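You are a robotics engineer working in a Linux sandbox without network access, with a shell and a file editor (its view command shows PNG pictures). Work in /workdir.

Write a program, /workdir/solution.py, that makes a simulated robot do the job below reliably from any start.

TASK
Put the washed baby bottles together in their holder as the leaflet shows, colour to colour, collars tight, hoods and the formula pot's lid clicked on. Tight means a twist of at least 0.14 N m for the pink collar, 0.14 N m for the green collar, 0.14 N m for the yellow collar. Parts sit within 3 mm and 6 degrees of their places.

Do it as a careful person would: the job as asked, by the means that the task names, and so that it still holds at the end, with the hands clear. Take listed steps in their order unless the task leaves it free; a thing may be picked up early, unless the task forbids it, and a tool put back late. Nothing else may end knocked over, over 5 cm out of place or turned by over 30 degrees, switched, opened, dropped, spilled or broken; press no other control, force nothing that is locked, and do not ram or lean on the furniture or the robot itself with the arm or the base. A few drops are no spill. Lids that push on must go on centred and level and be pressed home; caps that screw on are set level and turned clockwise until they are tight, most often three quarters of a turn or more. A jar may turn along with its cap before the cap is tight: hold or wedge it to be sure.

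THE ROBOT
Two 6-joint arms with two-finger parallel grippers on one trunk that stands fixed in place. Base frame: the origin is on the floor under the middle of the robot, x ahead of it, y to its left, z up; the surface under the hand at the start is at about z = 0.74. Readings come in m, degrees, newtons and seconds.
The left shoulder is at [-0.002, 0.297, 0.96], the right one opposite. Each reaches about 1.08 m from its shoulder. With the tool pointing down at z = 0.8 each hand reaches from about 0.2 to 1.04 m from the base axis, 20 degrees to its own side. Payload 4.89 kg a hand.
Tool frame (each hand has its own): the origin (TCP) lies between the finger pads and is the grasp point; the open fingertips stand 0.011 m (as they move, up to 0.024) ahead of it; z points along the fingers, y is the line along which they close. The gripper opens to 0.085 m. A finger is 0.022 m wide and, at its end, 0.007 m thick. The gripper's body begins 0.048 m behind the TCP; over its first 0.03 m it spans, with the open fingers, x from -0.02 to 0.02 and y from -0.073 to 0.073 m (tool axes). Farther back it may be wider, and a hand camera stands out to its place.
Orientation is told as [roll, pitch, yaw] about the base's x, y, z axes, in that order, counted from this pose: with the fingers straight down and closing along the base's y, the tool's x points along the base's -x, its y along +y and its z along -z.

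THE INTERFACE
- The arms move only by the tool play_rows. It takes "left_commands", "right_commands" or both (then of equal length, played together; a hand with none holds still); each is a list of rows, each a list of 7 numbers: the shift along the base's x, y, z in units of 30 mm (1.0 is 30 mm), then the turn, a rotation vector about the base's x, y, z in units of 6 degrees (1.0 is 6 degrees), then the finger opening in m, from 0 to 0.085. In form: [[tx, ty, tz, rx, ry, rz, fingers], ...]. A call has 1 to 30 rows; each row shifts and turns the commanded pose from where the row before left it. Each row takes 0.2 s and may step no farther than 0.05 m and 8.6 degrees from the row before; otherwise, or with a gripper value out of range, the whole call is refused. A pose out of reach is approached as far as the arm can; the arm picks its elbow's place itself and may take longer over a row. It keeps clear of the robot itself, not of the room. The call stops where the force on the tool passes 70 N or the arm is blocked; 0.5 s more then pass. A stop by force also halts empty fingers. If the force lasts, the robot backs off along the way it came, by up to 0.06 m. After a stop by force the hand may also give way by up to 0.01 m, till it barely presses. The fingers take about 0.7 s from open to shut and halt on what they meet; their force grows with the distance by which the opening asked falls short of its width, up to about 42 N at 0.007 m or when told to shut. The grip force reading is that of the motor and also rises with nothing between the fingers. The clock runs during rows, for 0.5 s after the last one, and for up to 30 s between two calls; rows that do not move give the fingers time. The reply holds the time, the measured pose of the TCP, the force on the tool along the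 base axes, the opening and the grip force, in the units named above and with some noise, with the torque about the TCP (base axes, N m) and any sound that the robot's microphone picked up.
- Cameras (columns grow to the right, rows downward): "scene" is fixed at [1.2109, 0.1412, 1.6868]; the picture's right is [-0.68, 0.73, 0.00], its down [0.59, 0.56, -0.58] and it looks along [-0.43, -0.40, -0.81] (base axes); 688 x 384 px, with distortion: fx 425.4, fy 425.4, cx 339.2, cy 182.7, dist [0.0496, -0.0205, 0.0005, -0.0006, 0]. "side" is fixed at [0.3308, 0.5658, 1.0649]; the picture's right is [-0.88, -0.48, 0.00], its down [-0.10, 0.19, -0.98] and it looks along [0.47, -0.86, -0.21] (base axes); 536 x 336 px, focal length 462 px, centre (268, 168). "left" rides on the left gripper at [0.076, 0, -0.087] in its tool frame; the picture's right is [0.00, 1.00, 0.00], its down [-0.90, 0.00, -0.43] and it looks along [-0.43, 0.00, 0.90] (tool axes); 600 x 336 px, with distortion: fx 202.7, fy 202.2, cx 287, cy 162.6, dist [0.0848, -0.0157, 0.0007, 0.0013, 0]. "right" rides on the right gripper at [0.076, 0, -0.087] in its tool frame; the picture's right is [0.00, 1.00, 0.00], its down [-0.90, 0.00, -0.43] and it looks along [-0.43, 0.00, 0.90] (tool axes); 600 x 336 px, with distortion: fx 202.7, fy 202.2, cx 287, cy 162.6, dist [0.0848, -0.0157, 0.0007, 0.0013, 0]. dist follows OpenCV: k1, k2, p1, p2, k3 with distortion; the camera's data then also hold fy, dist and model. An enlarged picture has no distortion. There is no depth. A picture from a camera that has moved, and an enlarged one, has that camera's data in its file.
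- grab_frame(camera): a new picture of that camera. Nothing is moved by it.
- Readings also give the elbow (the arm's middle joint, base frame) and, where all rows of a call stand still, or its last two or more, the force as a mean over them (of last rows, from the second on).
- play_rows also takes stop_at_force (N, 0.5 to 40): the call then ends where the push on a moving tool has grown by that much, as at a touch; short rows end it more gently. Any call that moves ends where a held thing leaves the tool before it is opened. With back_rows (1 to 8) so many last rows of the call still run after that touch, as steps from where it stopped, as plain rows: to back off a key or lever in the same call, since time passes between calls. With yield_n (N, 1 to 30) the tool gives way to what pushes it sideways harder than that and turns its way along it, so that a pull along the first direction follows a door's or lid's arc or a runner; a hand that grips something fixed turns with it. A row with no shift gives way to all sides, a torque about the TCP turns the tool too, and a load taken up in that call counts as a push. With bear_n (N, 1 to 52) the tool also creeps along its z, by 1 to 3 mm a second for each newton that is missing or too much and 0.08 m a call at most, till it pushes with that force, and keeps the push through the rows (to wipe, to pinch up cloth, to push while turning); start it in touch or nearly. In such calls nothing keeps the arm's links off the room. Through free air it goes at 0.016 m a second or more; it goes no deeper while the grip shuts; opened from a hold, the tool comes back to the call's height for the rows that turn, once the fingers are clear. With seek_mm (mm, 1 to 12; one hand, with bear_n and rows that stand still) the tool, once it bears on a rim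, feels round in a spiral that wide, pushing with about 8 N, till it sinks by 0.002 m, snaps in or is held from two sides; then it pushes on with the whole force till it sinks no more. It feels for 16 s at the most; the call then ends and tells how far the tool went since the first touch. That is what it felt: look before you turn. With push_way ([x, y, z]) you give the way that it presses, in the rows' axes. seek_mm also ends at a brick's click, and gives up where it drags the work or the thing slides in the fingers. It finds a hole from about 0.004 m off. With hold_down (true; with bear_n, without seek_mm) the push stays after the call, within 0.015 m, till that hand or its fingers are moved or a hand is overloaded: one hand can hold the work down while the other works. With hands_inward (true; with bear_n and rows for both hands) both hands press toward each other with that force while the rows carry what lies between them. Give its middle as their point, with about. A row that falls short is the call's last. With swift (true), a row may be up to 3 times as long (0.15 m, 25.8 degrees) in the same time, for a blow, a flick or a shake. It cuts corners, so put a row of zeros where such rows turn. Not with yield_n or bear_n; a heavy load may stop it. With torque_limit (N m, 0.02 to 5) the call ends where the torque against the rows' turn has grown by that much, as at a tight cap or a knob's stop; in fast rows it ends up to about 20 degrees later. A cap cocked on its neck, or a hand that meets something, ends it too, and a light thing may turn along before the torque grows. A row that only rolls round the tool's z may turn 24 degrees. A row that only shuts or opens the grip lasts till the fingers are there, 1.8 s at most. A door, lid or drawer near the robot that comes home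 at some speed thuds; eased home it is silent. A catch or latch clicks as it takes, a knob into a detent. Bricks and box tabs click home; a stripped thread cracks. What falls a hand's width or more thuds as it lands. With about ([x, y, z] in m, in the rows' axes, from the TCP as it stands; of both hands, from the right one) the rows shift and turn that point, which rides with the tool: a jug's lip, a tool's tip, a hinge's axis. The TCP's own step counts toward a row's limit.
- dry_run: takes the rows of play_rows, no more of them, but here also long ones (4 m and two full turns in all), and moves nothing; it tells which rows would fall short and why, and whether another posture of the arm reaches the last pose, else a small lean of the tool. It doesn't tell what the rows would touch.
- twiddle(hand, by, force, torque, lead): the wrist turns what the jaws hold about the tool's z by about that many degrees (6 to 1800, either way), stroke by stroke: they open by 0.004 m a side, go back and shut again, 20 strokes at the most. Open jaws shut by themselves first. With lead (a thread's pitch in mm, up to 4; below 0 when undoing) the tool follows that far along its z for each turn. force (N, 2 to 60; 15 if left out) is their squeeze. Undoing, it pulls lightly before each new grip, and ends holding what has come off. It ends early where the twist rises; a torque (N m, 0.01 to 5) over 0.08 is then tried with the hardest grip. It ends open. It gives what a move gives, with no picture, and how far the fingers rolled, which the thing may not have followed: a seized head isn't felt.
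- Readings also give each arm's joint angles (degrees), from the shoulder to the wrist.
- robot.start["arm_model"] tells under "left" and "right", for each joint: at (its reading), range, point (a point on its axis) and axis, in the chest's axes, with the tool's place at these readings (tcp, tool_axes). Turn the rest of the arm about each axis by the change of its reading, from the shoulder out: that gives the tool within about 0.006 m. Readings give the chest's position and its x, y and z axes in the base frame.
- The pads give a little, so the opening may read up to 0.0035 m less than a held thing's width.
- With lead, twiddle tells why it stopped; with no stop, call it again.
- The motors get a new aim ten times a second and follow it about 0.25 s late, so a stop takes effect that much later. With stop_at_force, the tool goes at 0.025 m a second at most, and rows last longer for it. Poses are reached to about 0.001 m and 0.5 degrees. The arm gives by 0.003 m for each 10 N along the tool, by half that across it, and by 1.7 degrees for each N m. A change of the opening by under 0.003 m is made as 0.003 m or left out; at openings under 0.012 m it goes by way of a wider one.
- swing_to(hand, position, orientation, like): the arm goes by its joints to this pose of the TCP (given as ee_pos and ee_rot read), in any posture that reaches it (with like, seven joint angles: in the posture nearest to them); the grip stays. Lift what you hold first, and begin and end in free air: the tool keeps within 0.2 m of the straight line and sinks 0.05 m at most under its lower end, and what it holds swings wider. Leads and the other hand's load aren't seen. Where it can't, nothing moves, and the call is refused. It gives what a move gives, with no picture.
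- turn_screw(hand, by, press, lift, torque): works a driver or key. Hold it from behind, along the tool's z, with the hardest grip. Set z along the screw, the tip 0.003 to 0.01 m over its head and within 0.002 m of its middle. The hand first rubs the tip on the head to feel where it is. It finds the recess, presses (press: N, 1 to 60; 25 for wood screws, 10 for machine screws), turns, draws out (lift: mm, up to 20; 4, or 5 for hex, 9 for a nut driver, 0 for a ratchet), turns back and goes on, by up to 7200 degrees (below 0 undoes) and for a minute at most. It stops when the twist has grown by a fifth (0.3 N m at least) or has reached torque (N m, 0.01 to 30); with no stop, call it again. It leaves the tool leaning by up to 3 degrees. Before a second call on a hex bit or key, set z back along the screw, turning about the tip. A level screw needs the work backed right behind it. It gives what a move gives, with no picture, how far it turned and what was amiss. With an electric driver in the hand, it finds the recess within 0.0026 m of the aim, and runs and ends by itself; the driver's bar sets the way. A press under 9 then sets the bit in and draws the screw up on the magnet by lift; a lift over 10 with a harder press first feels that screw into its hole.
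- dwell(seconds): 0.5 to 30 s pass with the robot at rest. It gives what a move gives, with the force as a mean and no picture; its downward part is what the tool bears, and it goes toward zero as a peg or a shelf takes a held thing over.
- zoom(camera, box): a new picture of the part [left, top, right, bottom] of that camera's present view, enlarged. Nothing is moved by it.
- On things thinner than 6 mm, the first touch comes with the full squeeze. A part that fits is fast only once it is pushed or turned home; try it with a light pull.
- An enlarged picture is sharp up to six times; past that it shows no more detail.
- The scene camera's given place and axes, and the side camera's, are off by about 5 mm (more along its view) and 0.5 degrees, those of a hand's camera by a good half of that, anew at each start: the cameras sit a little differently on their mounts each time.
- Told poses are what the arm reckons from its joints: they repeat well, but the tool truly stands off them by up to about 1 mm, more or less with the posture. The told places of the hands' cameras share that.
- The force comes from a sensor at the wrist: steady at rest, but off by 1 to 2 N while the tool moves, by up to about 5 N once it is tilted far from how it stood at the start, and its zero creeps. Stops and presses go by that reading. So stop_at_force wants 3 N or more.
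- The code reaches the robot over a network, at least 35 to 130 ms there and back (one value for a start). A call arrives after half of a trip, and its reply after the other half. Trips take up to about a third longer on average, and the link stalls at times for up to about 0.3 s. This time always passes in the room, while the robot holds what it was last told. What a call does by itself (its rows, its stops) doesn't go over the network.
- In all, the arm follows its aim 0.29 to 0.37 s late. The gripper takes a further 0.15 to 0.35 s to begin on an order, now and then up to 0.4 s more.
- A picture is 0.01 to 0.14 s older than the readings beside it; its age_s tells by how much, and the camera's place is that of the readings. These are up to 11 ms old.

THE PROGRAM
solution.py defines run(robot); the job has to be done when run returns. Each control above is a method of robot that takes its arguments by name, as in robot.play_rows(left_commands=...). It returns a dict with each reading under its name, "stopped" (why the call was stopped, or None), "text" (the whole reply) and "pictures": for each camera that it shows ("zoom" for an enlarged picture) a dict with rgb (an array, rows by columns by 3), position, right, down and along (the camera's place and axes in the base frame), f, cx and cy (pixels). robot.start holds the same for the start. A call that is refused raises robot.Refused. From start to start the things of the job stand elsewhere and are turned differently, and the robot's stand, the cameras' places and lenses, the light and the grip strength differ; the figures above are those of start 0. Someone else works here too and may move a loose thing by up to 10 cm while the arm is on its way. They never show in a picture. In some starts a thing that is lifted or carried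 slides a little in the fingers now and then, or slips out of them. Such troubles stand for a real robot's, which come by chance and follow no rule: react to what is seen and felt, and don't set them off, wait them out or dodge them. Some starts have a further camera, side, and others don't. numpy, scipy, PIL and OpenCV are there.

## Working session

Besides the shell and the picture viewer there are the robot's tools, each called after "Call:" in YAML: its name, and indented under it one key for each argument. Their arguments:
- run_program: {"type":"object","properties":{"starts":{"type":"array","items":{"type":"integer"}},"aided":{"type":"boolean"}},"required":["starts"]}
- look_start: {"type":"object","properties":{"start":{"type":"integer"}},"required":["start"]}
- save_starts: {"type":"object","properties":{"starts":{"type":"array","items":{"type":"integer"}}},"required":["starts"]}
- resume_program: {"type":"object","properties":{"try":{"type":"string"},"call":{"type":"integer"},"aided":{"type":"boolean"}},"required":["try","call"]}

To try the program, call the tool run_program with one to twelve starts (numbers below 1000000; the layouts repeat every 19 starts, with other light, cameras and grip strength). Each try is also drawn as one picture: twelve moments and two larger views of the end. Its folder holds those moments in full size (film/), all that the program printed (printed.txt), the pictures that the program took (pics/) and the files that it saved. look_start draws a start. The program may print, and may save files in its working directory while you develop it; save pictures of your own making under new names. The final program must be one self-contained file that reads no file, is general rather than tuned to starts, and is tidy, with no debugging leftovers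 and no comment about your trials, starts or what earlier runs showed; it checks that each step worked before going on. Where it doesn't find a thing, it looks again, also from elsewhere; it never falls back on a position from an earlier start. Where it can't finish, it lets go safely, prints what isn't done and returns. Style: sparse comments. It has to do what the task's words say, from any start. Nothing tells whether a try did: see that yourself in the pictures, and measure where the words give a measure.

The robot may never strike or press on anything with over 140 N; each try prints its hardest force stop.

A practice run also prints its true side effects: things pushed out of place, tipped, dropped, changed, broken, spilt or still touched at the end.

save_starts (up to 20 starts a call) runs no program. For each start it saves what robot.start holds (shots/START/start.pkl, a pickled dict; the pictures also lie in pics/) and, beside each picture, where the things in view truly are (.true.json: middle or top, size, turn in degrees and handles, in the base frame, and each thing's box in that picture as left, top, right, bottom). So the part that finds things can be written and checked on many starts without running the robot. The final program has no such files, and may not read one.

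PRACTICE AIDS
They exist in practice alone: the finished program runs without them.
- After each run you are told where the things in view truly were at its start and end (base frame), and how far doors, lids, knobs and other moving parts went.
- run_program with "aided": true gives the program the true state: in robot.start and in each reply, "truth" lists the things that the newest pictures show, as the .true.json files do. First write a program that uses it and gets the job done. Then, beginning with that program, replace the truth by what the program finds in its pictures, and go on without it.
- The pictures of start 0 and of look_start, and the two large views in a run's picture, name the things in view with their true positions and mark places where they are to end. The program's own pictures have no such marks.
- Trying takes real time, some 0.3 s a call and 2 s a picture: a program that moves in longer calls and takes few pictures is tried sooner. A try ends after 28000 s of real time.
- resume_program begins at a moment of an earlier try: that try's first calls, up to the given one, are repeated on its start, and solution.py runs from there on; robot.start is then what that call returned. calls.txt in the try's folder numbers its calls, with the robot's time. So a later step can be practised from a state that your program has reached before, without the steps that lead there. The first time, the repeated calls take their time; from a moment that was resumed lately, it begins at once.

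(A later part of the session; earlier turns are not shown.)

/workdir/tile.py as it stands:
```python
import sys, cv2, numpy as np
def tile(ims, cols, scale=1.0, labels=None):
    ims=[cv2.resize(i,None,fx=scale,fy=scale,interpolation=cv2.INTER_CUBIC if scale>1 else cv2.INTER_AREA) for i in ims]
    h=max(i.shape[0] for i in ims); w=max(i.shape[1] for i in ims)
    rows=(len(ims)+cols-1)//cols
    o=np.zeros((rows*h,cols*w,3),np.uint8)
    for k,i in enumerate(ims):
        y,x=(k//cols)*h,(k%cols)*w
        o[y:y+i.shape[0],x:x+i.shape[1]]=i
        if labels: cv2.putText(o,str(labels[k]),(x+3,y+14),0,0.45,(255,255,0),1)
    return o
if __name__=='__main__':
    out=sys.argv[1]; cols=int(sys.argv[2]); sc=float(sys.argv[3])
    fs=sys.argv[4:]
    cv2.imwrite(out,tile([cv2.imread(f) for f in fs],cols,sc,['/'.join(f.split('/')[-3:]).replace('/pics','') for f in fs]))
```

View /workdir/v/a.png

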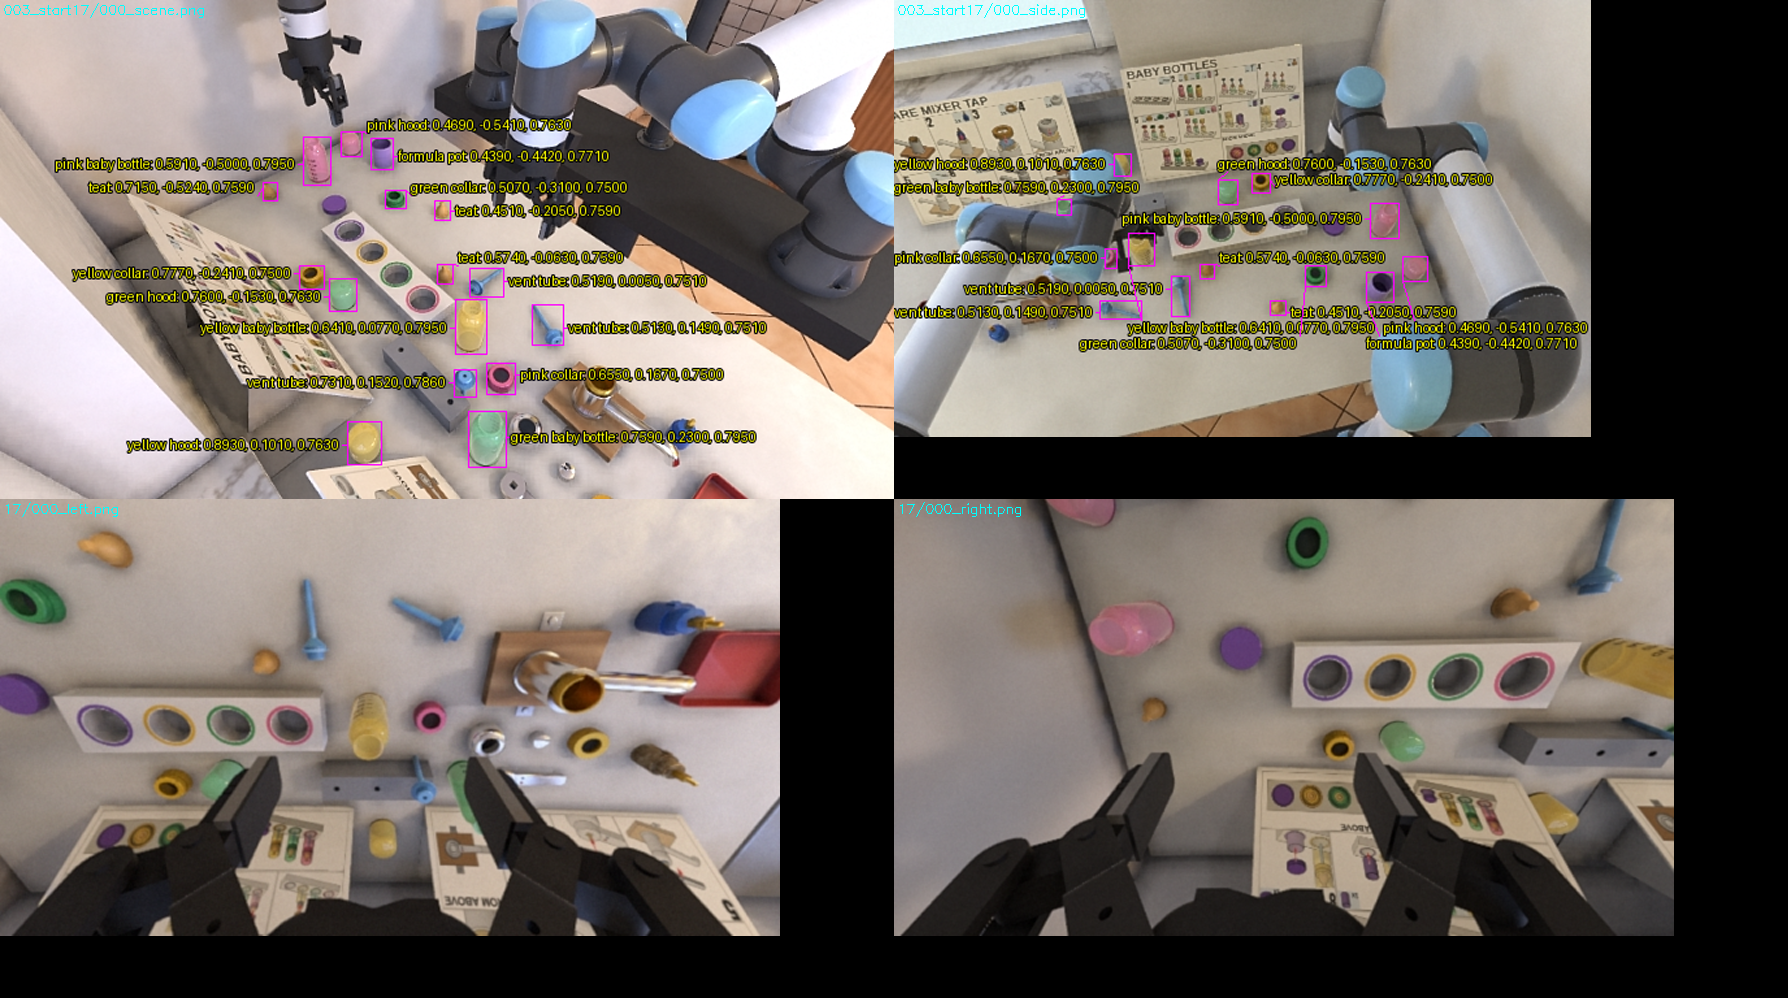

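View /workdir/v/b.png

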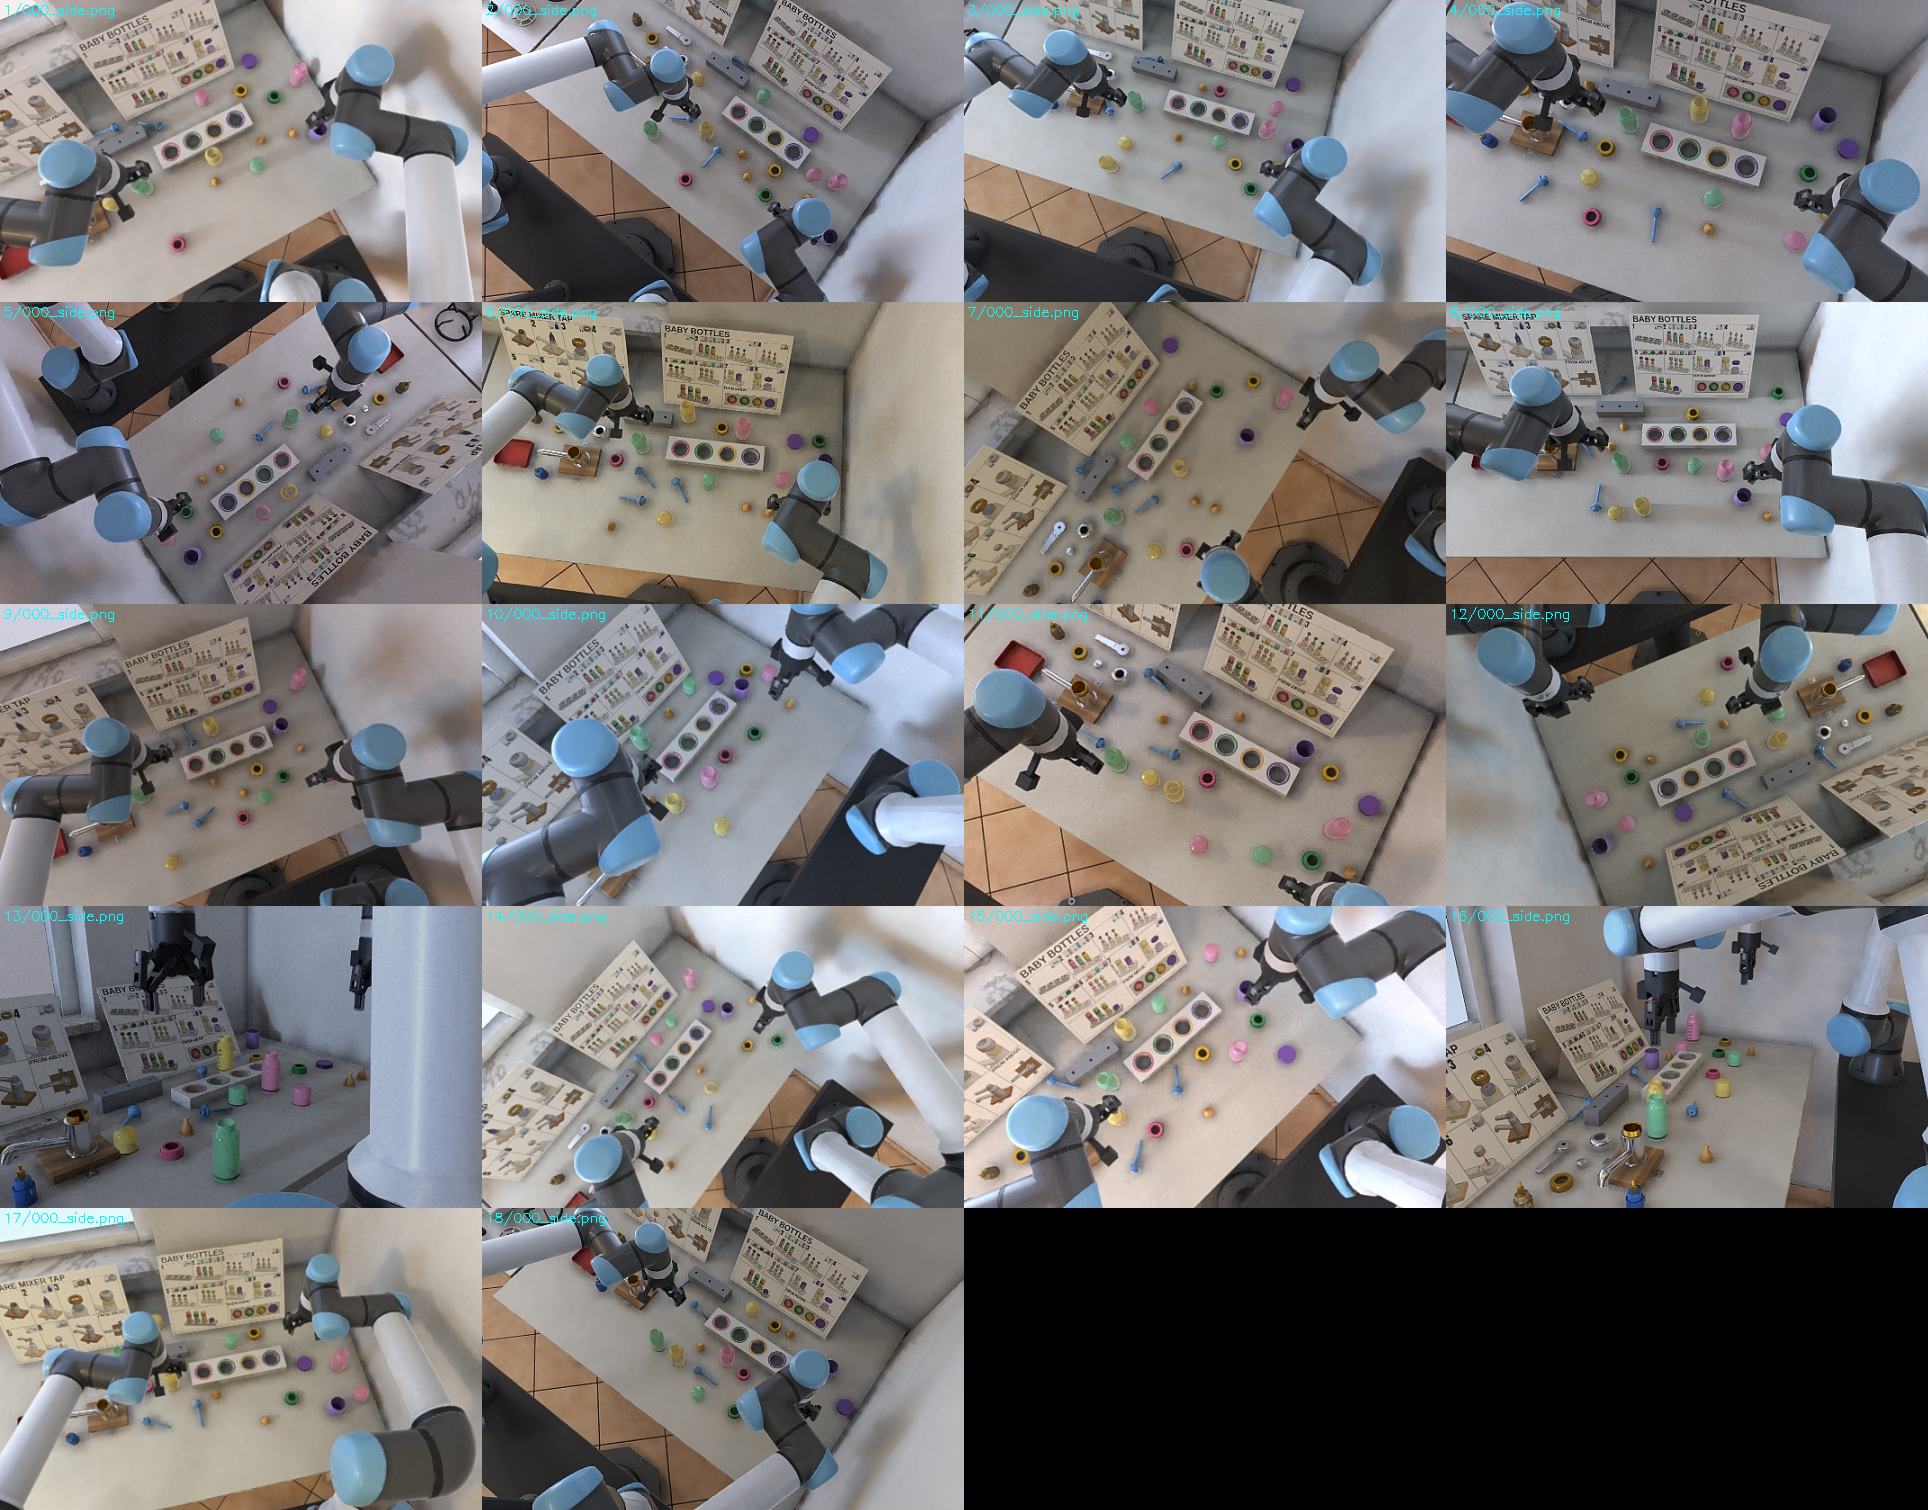

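```bash
cd /workdir; cat > cam.py <<'EOF'
import numpy as np, cv2, json, pickle
def load(png):
    d=json.load(open(png.replace('.png','.json')))
    d={k:(np.array(v) if isinstance(v,list) else v) for k,v in d.items()}
    d['rgb']=cv2.imread(png)[:,:,::-1].copy()
    return d
def Rm(p):
    R=np.array([p['right'],p['down'],p['along']],float)
    u,_,v=np.linalg.svd(R); return u@v
def proj(p,P):
    c=(np.asarray(P,float)-p['position'])@Rm(p).T
    x,y=c[...,0]/c[...,2],c[...,1]/c[...,2]
    if 'dist' in p:
        k1,k2,p1,p2,k3=p['dist']; r=x*x+y*y; g=1+k1*r+k2*r*r+k3*r**3
        x,y=x*g+2*p1*x*y+p2*(r+2*x*x), y*g+p1*(r+2*y*y)+2*p2*x*y
    return np.stack([p['f']*x+p['cx'],p.get('fy',p['f'])*y+p['cy']],-1)
def ray(p,uv):
    uv=np.asarray(uv,float).reshape(-1,2)
    K=np.array([[p['f'],0,p['cx']],[0,p.get('fy',p['f']),p['cy']],[0,0,1]])
    n=cv2.undistortPoints(uv[:,None],K,np.array(p.get('dist',np.zeros(5)),float))[:,0]
    return np.c_[n,np.ones(len(n))]@Rm(p)
def onz(p,uv,z):
    d=ray(p,uv); return p['position']+d*((z-p['position'][2])/d[:,2])[:,None]
def topview(p,z,x0=0.25,x1=1.25,y0=-0.9,y1=0.6,res=0.002):
    xs=np.arange(x1,x0,-res); ys=np.arange(y1,y0,-res)
    X,Y=np.meshgrid(xs,ys,indexing='ij')
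    uv=proj(p,np.stack([X,Y,np.full_like(X,z)],-1)).astype(np.float32)
    return cv2.remap(p['rgb'],uv[...,0],uv[...,1],cv2.INTER_LINEAR)
EOF
python3 - <<'EOF'
from cam import *
from tile import tile
ims=[]
for i in range(19):
    s=pickle.load(open(f'shots/{i}/start.pkl','rb'))
    k='side' if s['pictures']['side']['position'][2]>1.5 else 'scene'
    t=topview(s['pictures'][k],0.74,res=0.0032)[:,:,::-1].copy()
    for x in np.arange(0.4,1.3,0.2): cv2.line(t,(0,int((1.25-x)/0.0032)),(8,int((1.25-x)/0.0032)),(0,0,255),1)
    for y in np.arange(-0.8,0.6,0.2): cv2.line(t,(int((0.6-y)/0.0032),t.shape[0]-8),(int((0.6-y)/0.0032),t.shape[0]),(0,0,255),1)
    ims.append(t)
cv2.imwrite('v/a.png',tile(ims,4,1,range(19)))
EOF
```

```text
(no output)
```

View /workdir/v/a.png

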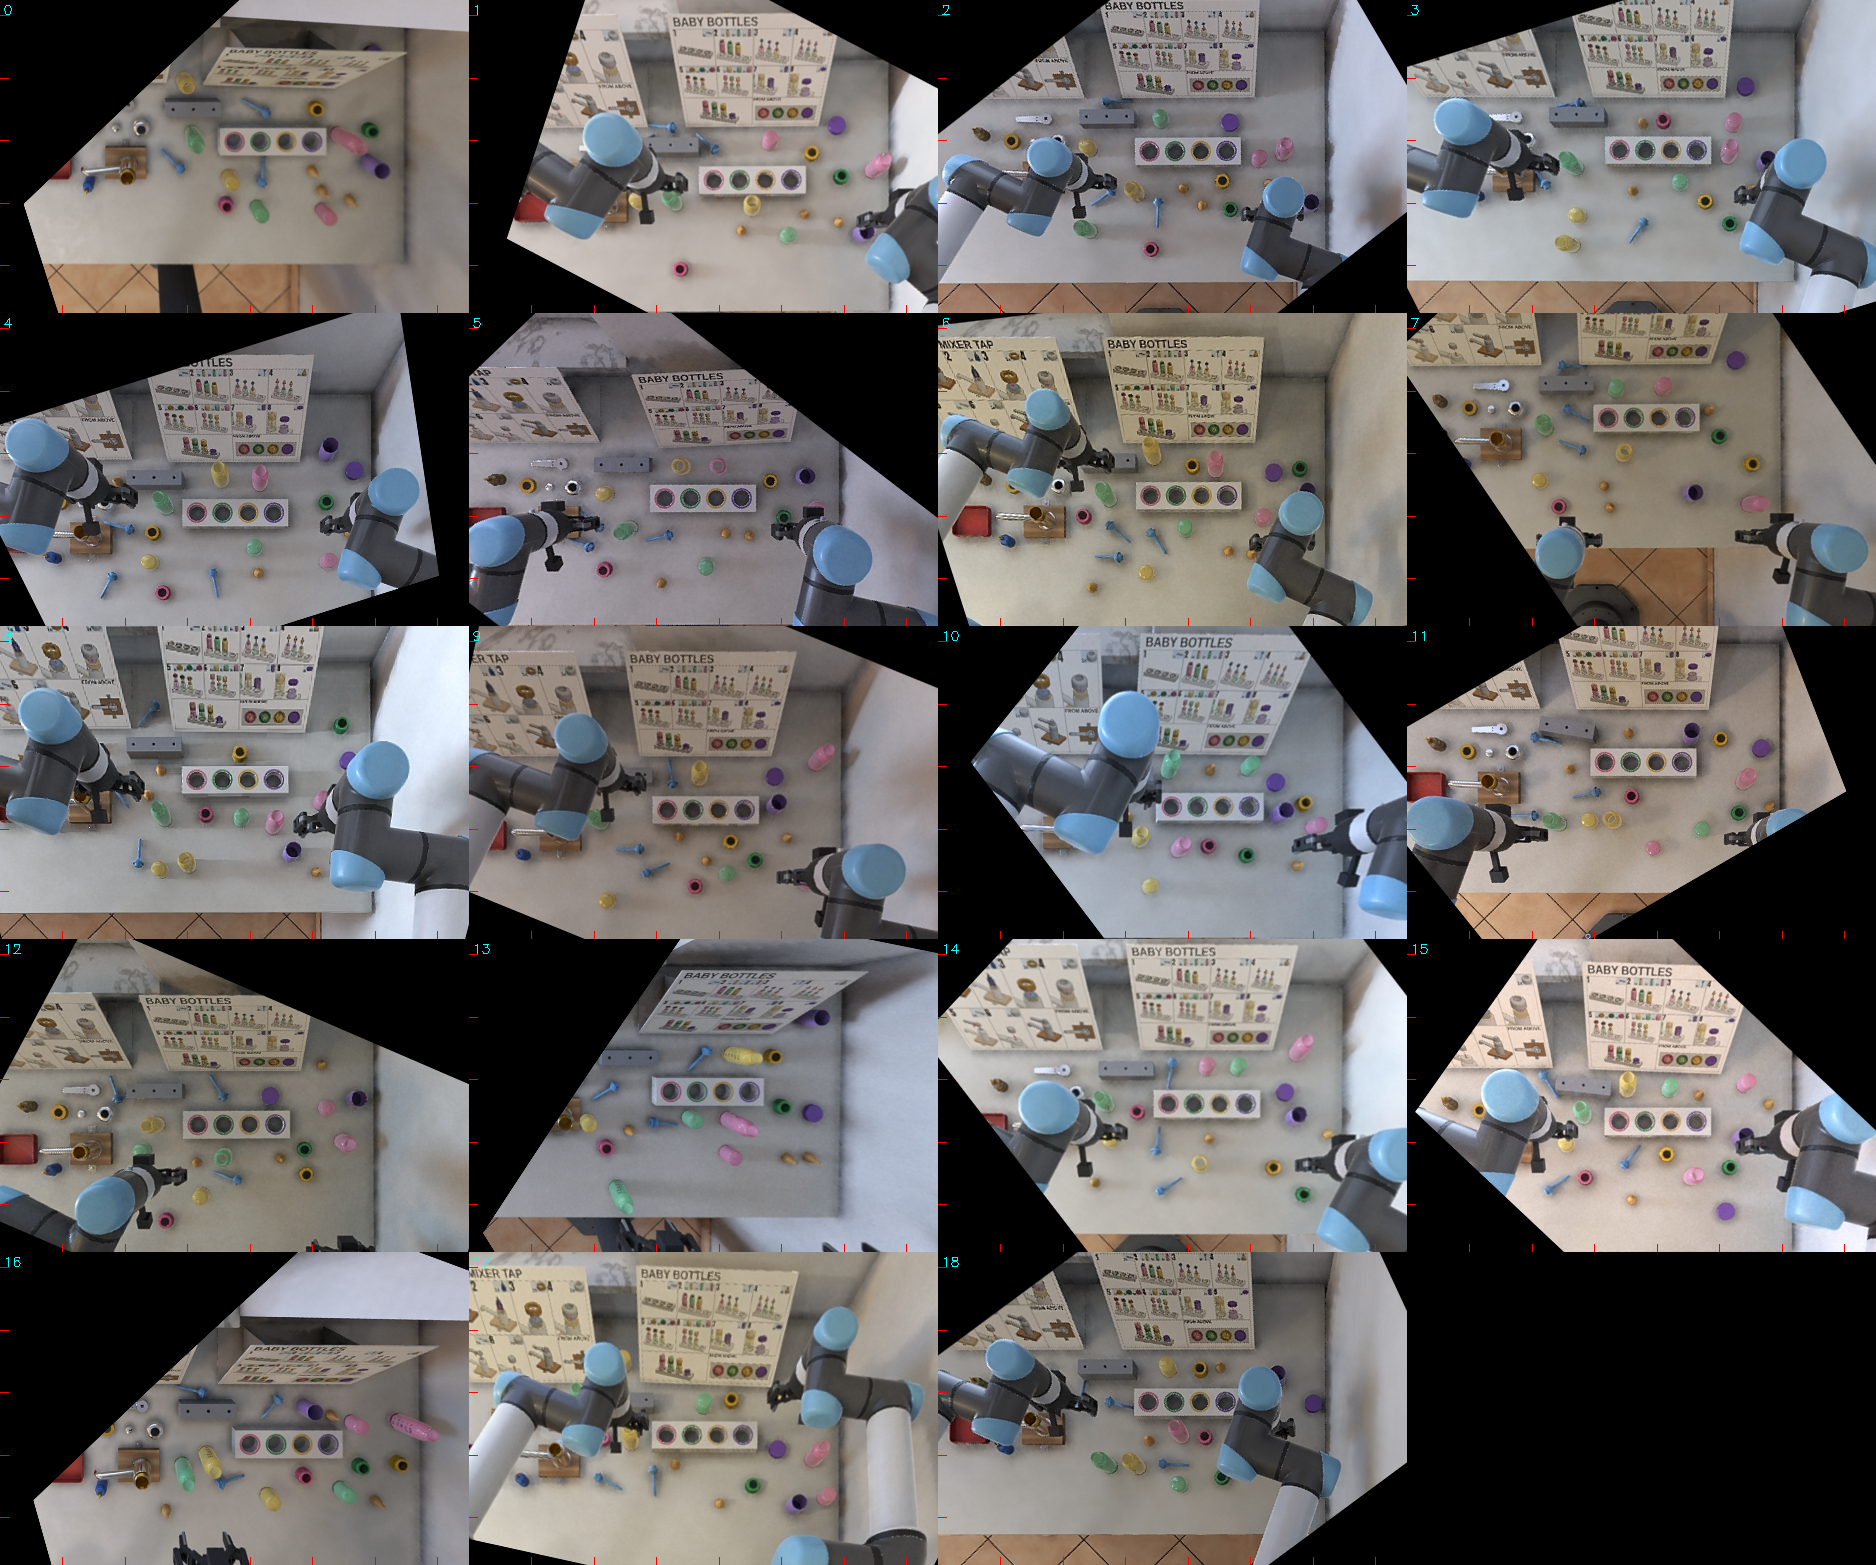

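```bash
cd /workdir; python3 - <<'EOF'
import pickle, numpy as np
from scipy.spatial.transform import Rotation as Ro
np.set_printoptions(precision=4,suppress=True)
for i in (0,7):
  s=pickle.load(open(f'shots/{i}/start.pkl','rb'))
  for h in ('left','right'):
    m=s['arm_model'][h]
    P=np.array(m['point']);A=np.array(m['axis']);tcp=np.array(m['tcp']);T=np.array(m['tool_axes']).T
    for j in range(7):
        if j==2: continue
        R=Ro.from_rotvec(-A[j]/np.linalg.norm(A[j])*np.radians(m['at'][j])).as_matrix()
        p=P[j].copy()
        P[j+1:]=(P[j+1:]-p)@R.T+p; A[j+1:]=A[j+1:]@R.T; tcp=R@(tcp-p)+p; T=R@T
    print(h);print(np.c_[P,A]);print(tcp);print(T)
EOF
cat > solution.py <<'EOF'
import numpy as np, time, os, sys
def run(robot):
    print(os.getcwd(), os.listdir('.'), [a for a in dir(robot) if not a.startswith('_')])
    t=time.time()
    r=robot.play_rows(right_commands=[[1,0,0,0,0,0,0.085]]*3)
    print(time.time()-t, list(r.keys()), list(r['pictures'].keys())); print(r['text'])
    t=time.time()
    r=robot.dwell(seconds=0.5); print(time.time()-t, r['text'])
    t=time.time()
    r=robot.play_rows(right_commands=[[0,0,0,0,0,0,0.085]]*1); print(time.time()-t, r['text'])
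    t=time.time()
    r=robot.dry_run(right_commands=[[20,0,0,0,0,0,0.085]]); print(time.time()-t, r['text'], list(r.keys()))
    t=time.time()
    r=robot.grab_frame(camera='right'); print(time.time()-t, r['text'], list(r.keys()))
    t=time.time()
    r=robot.zoom(camera='right',box=[0,0,600,336]); print(time.time()-t, r['text'], list(r.keys()), {a: (b if a != 'rgb' else b.shape) for a, b in r['pictures']['zoom'].items()})
    for b in ([200,100,300,200],[200,100,230,120],[-20,100,200,200]):
        try:
            r=robot.zoom(camera='right',box=b); print(r['text'], {a: (b if a != 'rgb' else b.shape) for a, b in r['pictures']['zoom'].items()})
        except Exception as e: print('EXC',e)
    for b in ([70,205,160,261],[140,195,230,260],[150,250,240,306],[290,235,379,291],[310,180,399,236],[290,150,379,206],[220,195,309,251]):
        robot.zoom(camera='side',box=b)
    t=time.time()
    r=robot.swing_to(hand='right',position=[0.5,-0.3,1.05],orientation=[0,0,30]); print(time.time()-t, r['text'])
EOF
```

```text
left
[[ 0.06    0.42    0.      0.      0.     -1.    ]
 [ 0.06    0.282   0.      0.0001  1.0001  0.    ]
 [ 0.06    0.282   0.      0.      0.      0.    ]
 [ 0.06    0.413   0.425   0.0001  1.0001 -0.    ]
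 [ 0.0599  0.413   0.817  -0.0001 -1.0001 -0.    ]
 [ 0.0599  0.286   0.817   1.0001 -0.0001 -0.    ]
 [ 0.1599  0.186   0.817   0.      1.      0.    ]]
[0.1599 0.0439 0.817 ]
[[-1.     -0.0001 -0.    ]
 [ 0.      0.     -1.    ]
 [ 0.0001 -1.     -0.    ]]
right
[[ 0.06   -0.42    0.      0.      0.      1.    ]
 [ 0.06   -0.282   0.      0.      1.      0.    ]
 [ 0.06   -0.282   0.      0.      0.      0.    ]
 [ 0.06   -0.413   0.425   0.      1.     -0.    ]
 [ 0.0599 -0.413   0.817  -0.     -1.      0.    ]
 [ 0.0599 -0.286   0.817  -1.      0.     -0.0001]
 [ 0.1599 -0.1859  0.817   0.      1.     -0.0001]]
[ 0.1599 -0.0439  0.8169]
[[-1.     -0.0001  0.    ]
 [ 0.      0.0001  1.    ]
 [-0.0001  1.     -0.0001]]
left
[[ 0.06    0.42    0.      0.      0.     -1.    ]
 [ 0.06    0.282   0.      0.0001  1.      0.    ]
 [ 0.06    0.282   0.      0.      0.      0.    ]
 [ 0.06    0.413   0.425   0.0001  1.      0.    ]
 [ 0.06    0.413   0.8169 -0.0001 -1.     -0.    ]
 [ 0.0601  0.286   0.8169  1.     -0.0001  0.0001]
 [ 0.16    0.186   0.8169  0.0002  1.      0.    ]]
[0.16   0.044  0.8169]
[[-1.      0.     -0.0002]
 [ 0.0002  0.     -1.    ]
 [-0.     -1.     -0.    ]]
right
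[[ 0.06   -0.42    0.      0.      0.      1.    ]
 [ 0.06   -0.282   0.      0.      1.      0.    ]
 [ 0.06   -0.282   0.      0.      0.      0.    ]
 [ 0.0601 -0.4129  0.425   0.      1.     -0.    ]
 [ 0.0601 -0.413   0.817  -0.     -1.     -0.    ]
 [ 0.0601 -0.286   0.817  -1.      0.      0.0001]
 [ 0.1601 -0.1861  0.817   0.0001  1.     -0.    ]]
[ 0.1601 -0.044   0.8171]
[[-1.      0.0002  0.0001]
 [ 0.0001  0.      1.    ]
 [ 0.0002  1.     -0.    ]]
```

Call:
run_program:
  starts: [0]

```text
start 0: the program ran to its end; ended at 6 s after 17 calls; force stops 0; side effects: none; picture: runs/004_start0/film.png
truly, at the start (base frame, m): pink baby bottle middle [0.821, -0.471, 0.795], turned 53.0 degrees; vent tube middle [0.738, 0.057, 0.751], turned -42.0 degrees; teat middle [0.703, -0.391, 0.759], turned 116.0 degrees; green baby bottle middle [0.824, -0.006, 0.795], turned 106.0 degrees; vent tube middle [0.909, -0.208, 0.751], turned -29.0 degrees; teat middle [0.639, -0.422, 0.759], turned 172.0 degrees; yellow baby bottle middle [0.995, 0.02, 0.795], turned 24.0 degrees; vent tube middle [0.705, -0.231, 0.751], turned -100.0 degrees; teat middle [0.608, -0.511, 0.759], turned -98.0 degrees; formula pot middle [0.732, -0.569, 0.771], turned 77.0 degrees; pink collar middle [0.595, -0.114, 0.75], turned -67.0 degrees; pink hood middle [0.574, -0.425, 0.763], turned -14.0 degrees; green collar middle [0.833, -0.574, 0.75], turned -80.0 degrees; green hood middle [0.583, -0.216, 0.763], turned 56.0 degrees; yellow collar middle [0.902, -0.399, 0.75], turned 63.0 degrees; yellow hood middle [0.681, -0.125, 0.763], turned -5.0 degrees
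truly, at the end (base frame, m): pink baby bottle middle [0.821, -0.471, 0.795], turned 53.0 degrees; vent tube middle [0.738, 0.057, 0.751], turned -42.0 degrees; teat middle [0.703, -0.391, 0.759], turned 116.0 degrees; green baby bottle middle [0.824, -0.006, 0.795], turned 106.0 degrees; vent tube middle [0.909, -0.208, 0.751], turned -29.0 degrees; teat middle [0.639, -0.422, 0.759], turned 172.0 degrees; yellow baby bottle middle [0.995, 0.02, 0.795], turned 24.0 degrees; vent tube middle [0.705, -0.231, 0.751], turned -100.0 degrees; teat middle [0.608, -0.511, 0.759], turned -98.0 degrees; formula pot middle [0.732, -0.569, 0.771], turned 77.0 degrees; pink collar middle [0.595, -0.114, 0.75], turned -67.0 degrees; pink hood middle [0.574, -0.425, 0.763], turned -14.0 degrees; green collar middle [0.833, -0.574, 0.75], turned -80.0 degrees; green hood middle [0.583, -0.216, 0.763], turned 56.0 degrees; yellow collar middle [0.902, -0.399, 0.75], turned 63.0 degrees; yellow hood middle [0.681, -0.125, 0.763], turned -5.0 degrees
 -0.01, 0.12]
right_ft_torque: [0.0, 0.07, 0.01]
right_gripper_width: 0.0853
right_grasp_force: 0.1
right_joint angles: [-9.4, 1.8, 0.0, 99.3, 101.1, 90.0, -9.4]
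right_elbow: [0.074, -0.4149, 1.385]
right joints allow a turn about the tool's z of: [180.0, -160.0]
chest position: [0.0, 0.0002, 0.9601]
chest axes: [[1.0, 0.0, 0.0], [0.0, 1.0, 0.0], [0.0, 0.0, 1.0]]
0.16693925857543945 right hand would fall short: row 1 (row 1: joint 3 at its end (1 is at the shoulder); short by 0.264 m and 0.0 degrees; no clear posture reaches the last pose from here) ['stopped', 'text', 'right hand would fall short', 'pictures']
0.6038200855255127 taken ['stopped', 'text', 'taken', 'pictures']
0.46527743339538574 1.03 times; it has an f, cx and cy of its own ['stopped', 'text', '1.03 times; it has an f, cx and cy of its own', 'pictures'] {'position': array([ 0.4976, -0.3678,  1.1533]), 'right': array([-1.1e-03,  1.0e+00, -4.0e-04]), 'down': array([0.9022, 0.0011, 0.4312]), 'along': array([ 4.312e-01,  1.000e-04, -9.022e-01]), 'f': 209.3, 'cx': 289.9, 'cy': 161.1, 'age_s': 0.056, 'rgb': (332, 600, 3)}
3.33 times; it has an f, cx and cy of its own {'position': array([ 0.4976, -0.3678,  1.1533]), 'right': array([-1.1e-03,  1.0e+00, -4.0e-04]), 'down': array([0.9022, 0.0011, 0.4312]), 'along': array([ 4.312e-01,  1.000e-04, -9.022e-01]), 'f': 675.9, 'cx': 421.3, 'cy': 207.4, 'age_s': 0.032, 'rgb': (332, 600, 3)}
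15.98 times; it has an f, cx and cy of its own {'position': array([ 0.4976, -0.3678,  1.1533]), 'right': array([-1.1e-03,  1.0e+00, -4.0e-04]), 'down': array([0.9022, 0.0011, 0.4312]), 'along': array([ 4.312e-01,  1.000e-04, -9.022e-01]), 'f': 3239.2, 'cx': 1434.2, 'cy': 996.9, 'age_s': 0.032, 'rgb': (332, 600, 3)}
EXC -20 is not a number from 0 to 600
0.762523889541626 time: 5.9
left_ee_pos: [0.5601, 0.0185, 1.0895]
left_ee_rot: [0.0, 0.0, 0.0]
left_force: [-0.7, 0.4, 0.1]
left_ft_torque: [-0.04, -0.13, -0.01]
left_gripper_width: 0.0853
left_grasp_force: 0.0
left_joint angles: [26.7, 18.7, 0.0, 75.8, 94.5, 90.0, 26.7]
left_elbow: [0.179, 0.3522, 1.3619]
right_ee_pos: [0.4999, -0.2994, 1.0501]
right_ee_rot: [-0.3, -0.1, 30.0]
right_force: [-0.6, -0.2, -0.4]
right_ft_torque: [0.06, -0.06, 0.02]
right_gripper_width: 0.0853
right_grasp_force: 0.1
right_joint angles: [-1.7, -6.2, 0.0, 109.6, 103.6, 90.2, -31.6]
right_elbow: [0.014, -0.4121, 1.3829]
chest position: [-0.0001, 0.0003, 0.9601]
chest axes: [[1.0, -0.0001, 0.0001], [0.0001, 1.0, -0.0001], [-0.0001, 0.0001, 1.0]]
```

```bash
cd /workdir; head -c 4200 runs/004_start0/printed.txt; cat runs/004_start0/calls.txt; ls runs/004_start0/pics | grep png | tr '\n' ' '; python3 tile.py v/a.png 3 1.1 $(ls runs/004_start0/pics/*zoom.png | tail -7 | head -6)
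```

```text
/workdir/runs/004_start0 ['.link', 'solution.py', 'printed.txt', 'pics'] ['Refused', 'start']
0.7772793769836426 ['stopped', 'text', 'time', 'left_ee_pos', 'left_ee_rot', 'left_force', 'left_ft_torque', 'left_gripper_width', 'left_grasp_force', 'left_joint angles', 'left_elbow', 'right_ee_pos', 'right_ee_rot', 'right_force', 'right_ft_torque', 'right_gripper_width', 'right_grasp_force', 'right_joint angles', 'right_elbow', "right joints allow a turn about the tool's z of", 'chest position', 'chest axes', 'pictures'] []
time: 1.3
left_ee_pos: [0.5603, 0.0186, 1.0896]
left_ee_rot: [0.0, 0.0, 0.0]
left_force: [-0.4, 0.0, -0.3]
left_ft_torque: [0.01, -0.08, 0.0]
left_gripper_width: 0.0853
left_grasp_force: 0.1
left_joint angles: [26.7, 18.7, 0.0, 75.8, 94.5, 90.0, 26.7]
left_elbow: [0.179, 0.3522, 1.3619]
right_ee_pos: [0.5728, -0.3683, 1.068]
right_ee_rot: [0.0, 0.1, 0.1]
right_force: [0.1, 0.0, 0.7]
right_ft_torque: [0.0, 0.01, 0.0]
right_gripper_width: 0.0853
right_grasp_force: 0.2
right_joint angles: [-9.3, 1.8, 0.0, 99.2, 100.9, 90.0, -9.3]
right_elbow: [0.074, -0.4149, 1.385]
right joints allow a turn about the tool's z of: [180.0, -160.0]
chest position: [-0.0001, 0.0002, 0.9601]
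chest axes: [[1.0, 0.0001, 0.0001], [-0.0001, 1.0, -0.0001], [-0.0001, 0.0001, 1.0]]
0.6141414642333984 time: 2.4
left_ee_pos: [0.5605, 0.0186, 1.0894]
left_ee_rot: [0.0, 0.0, 0.0]
left_force: [0.0, 0.4, 0.0]
left_mean force: [-0.21, 0.17, -0.03]
left_ft_torque: [-0.06, -0.03, 0.0]
left_gripper_width: 0.0853
left_grasp_force: 0.0
left_joint angles: [26.7, 18.7, 0.0, 75.8, 94.5, 90.0, 26.7]
left_elbow: [0.179, 0.3522, 1.3619]
right_ee_pos: [0.5731, -0.3688, 1.0675]
right_ee_rot: [0.0, 0.0, 0.0]
right_force: [0.3, 0.2, 0.2]
right_mean force: [0.36, -0.04, 0.06]
right_ft_torque: [-0.03, 0.04, 0.01]
right_gripper_width: 0.0853
right_grasp_force: 0.0
right_joint angles: [-9.4, 1.8, 0.0, 99.3, 101.1, 90.0, -9.4]
right_elbow: [0.074, -0.4149, 1.385]
chest position: [0.0, 0.0002, 0.9601]
chest axes: [[1.0, 0.0, 0.0], [0.0, 1.0, 0.0], [0.0, 0.0, 1.0]]
0.7206094264984131 time: 3.3
left_ee_pos: [0.5605, 0.0186, 1.0895]
left_ee_rot: [0.0, 0.0, 0.0]
left_force: [-0.5, 0.4, -0.3]
left_mean force: [-0.24, 0.17, -0.04]
left_ft_torque: [-0.04, -0.09, -0.01]
left_gripper_width: 0.0853
left_grasp_force: 0.0
left_joint angles: [26.7, 18.7, 0.0, 75.8, 94.5, 90.0, 26.7]
left_elbow: [0.179, 0.3522, 1.3619]
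right_ee_pos: [0.573, -0.3688, 1.0675]
right_ee_rot: [0.0, 0.0, 0.0]
right_force: [0.4, 0.1, 0.3]
right_mean force: [0.36, -0.01, 0.12]
right_ft_torque: [0.0, 0.07, 0.01]
right_gripper_width: 0.0853
right_grasp_force: 0.1
right_joint angles: [-9.4, 1.8, 0.0, 99.3, 101.1, 90.0, -9.4]
right_elbow: [0.074, -0.4149, 1.385]
right joints allow a turn about the tool's z of: [180.0, -160.0]
chest position: [0.0, 0.0002, 0.9601]
chest axes: [[1.0, 0.0, 0.0], [0.0, 1.0, 0.0], [0.0, 0.0, 1.0]]
0.16693925857543945 right hand would fall short: row 1 (row 1: joint 3 at its end (1 is at the shoulder); short by 0.264 m and 0.0 degrees; no clear posture reaches the last pose from here) ['stopped', 'text', 'right hand would fall short', 'pictures']
0.6038200855255127 taken ['stopped', 'text', 'taken', 'pictures']
0.46527743339538574 1.03 times; it has an f, cx and cy of its own ['stopped', 'text', '1.03 times; it has an f, cx and cy of its own', 'pictures'] {'position': array([ 0.4976, -0.3678,  1.1533]), 'right': array([-1.1e-03,  1.0e+00, -4.0e-04]), 'down': array([0.9022, 0.0011, 0.4312]), 'along': array([ 4.312e-01,  1.000e-04, -9.022e-01]), 'f': 209.3, 'cx': 289.9, 'cy': 161.1, 'age_s': 0.056, 'rgb': (332, 600, 3)}
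3.33 times; it has an f, cx and cy of its own {'position': array([ 0.4976, -0.3678,  1.1533]), 'right': array([-1.1e-03,  1.0e+00, -4.0e-04]), 'down': array([0.9022, 0.0011, 0.4312]), 'along': array([ 4.312e-01,  1.000e-04, -9.022e-01]), 'f': 675.9, 'cx': 421.3, 'cy': 207.4, 'age_s': 0.032, 'rgb': (332, 600, 3)}
15.98 times; it has an f, cx and cy of its own {'position': array([ 0.4976, -0.3678,  1.1533]), 'right': array([-1.1e-03,  1.0e+00, -4.0e-04]), 'down': array([0.9022, 0.0011, 0.4312]), 'along': array([ 4.312e-01,  1.000e-04, -9.022e-01]), 'f': 3239.2, 'cx': 11 1.3 s play_rows
2 2.4 s dwell
3 3.3 s play_rows
4 3.4 s dry_run
5 3.5 s grab_frame
6 3.5 s zoom
7 3.6 s zoom
8 3.8 s zoom
9 4.0 s zoom
10 4.0 s zoom
11 4.2 s zoom
12 4.2 s zoom
13 4.3 s zoom
14 4.5 s zoom
15 4.5 s zoom
16 5.9 s swing_to
000_left.png 000_right.png 000_scene.png 000_side.png 005_right.png 006_zoom.png 007_zoom.png 008_zoom.png 009_zoom.png 010_zoom.png 011_zoom.png 012_zoom.png 013_zoom.png 014_zoom.png 015_zoom.png 
```

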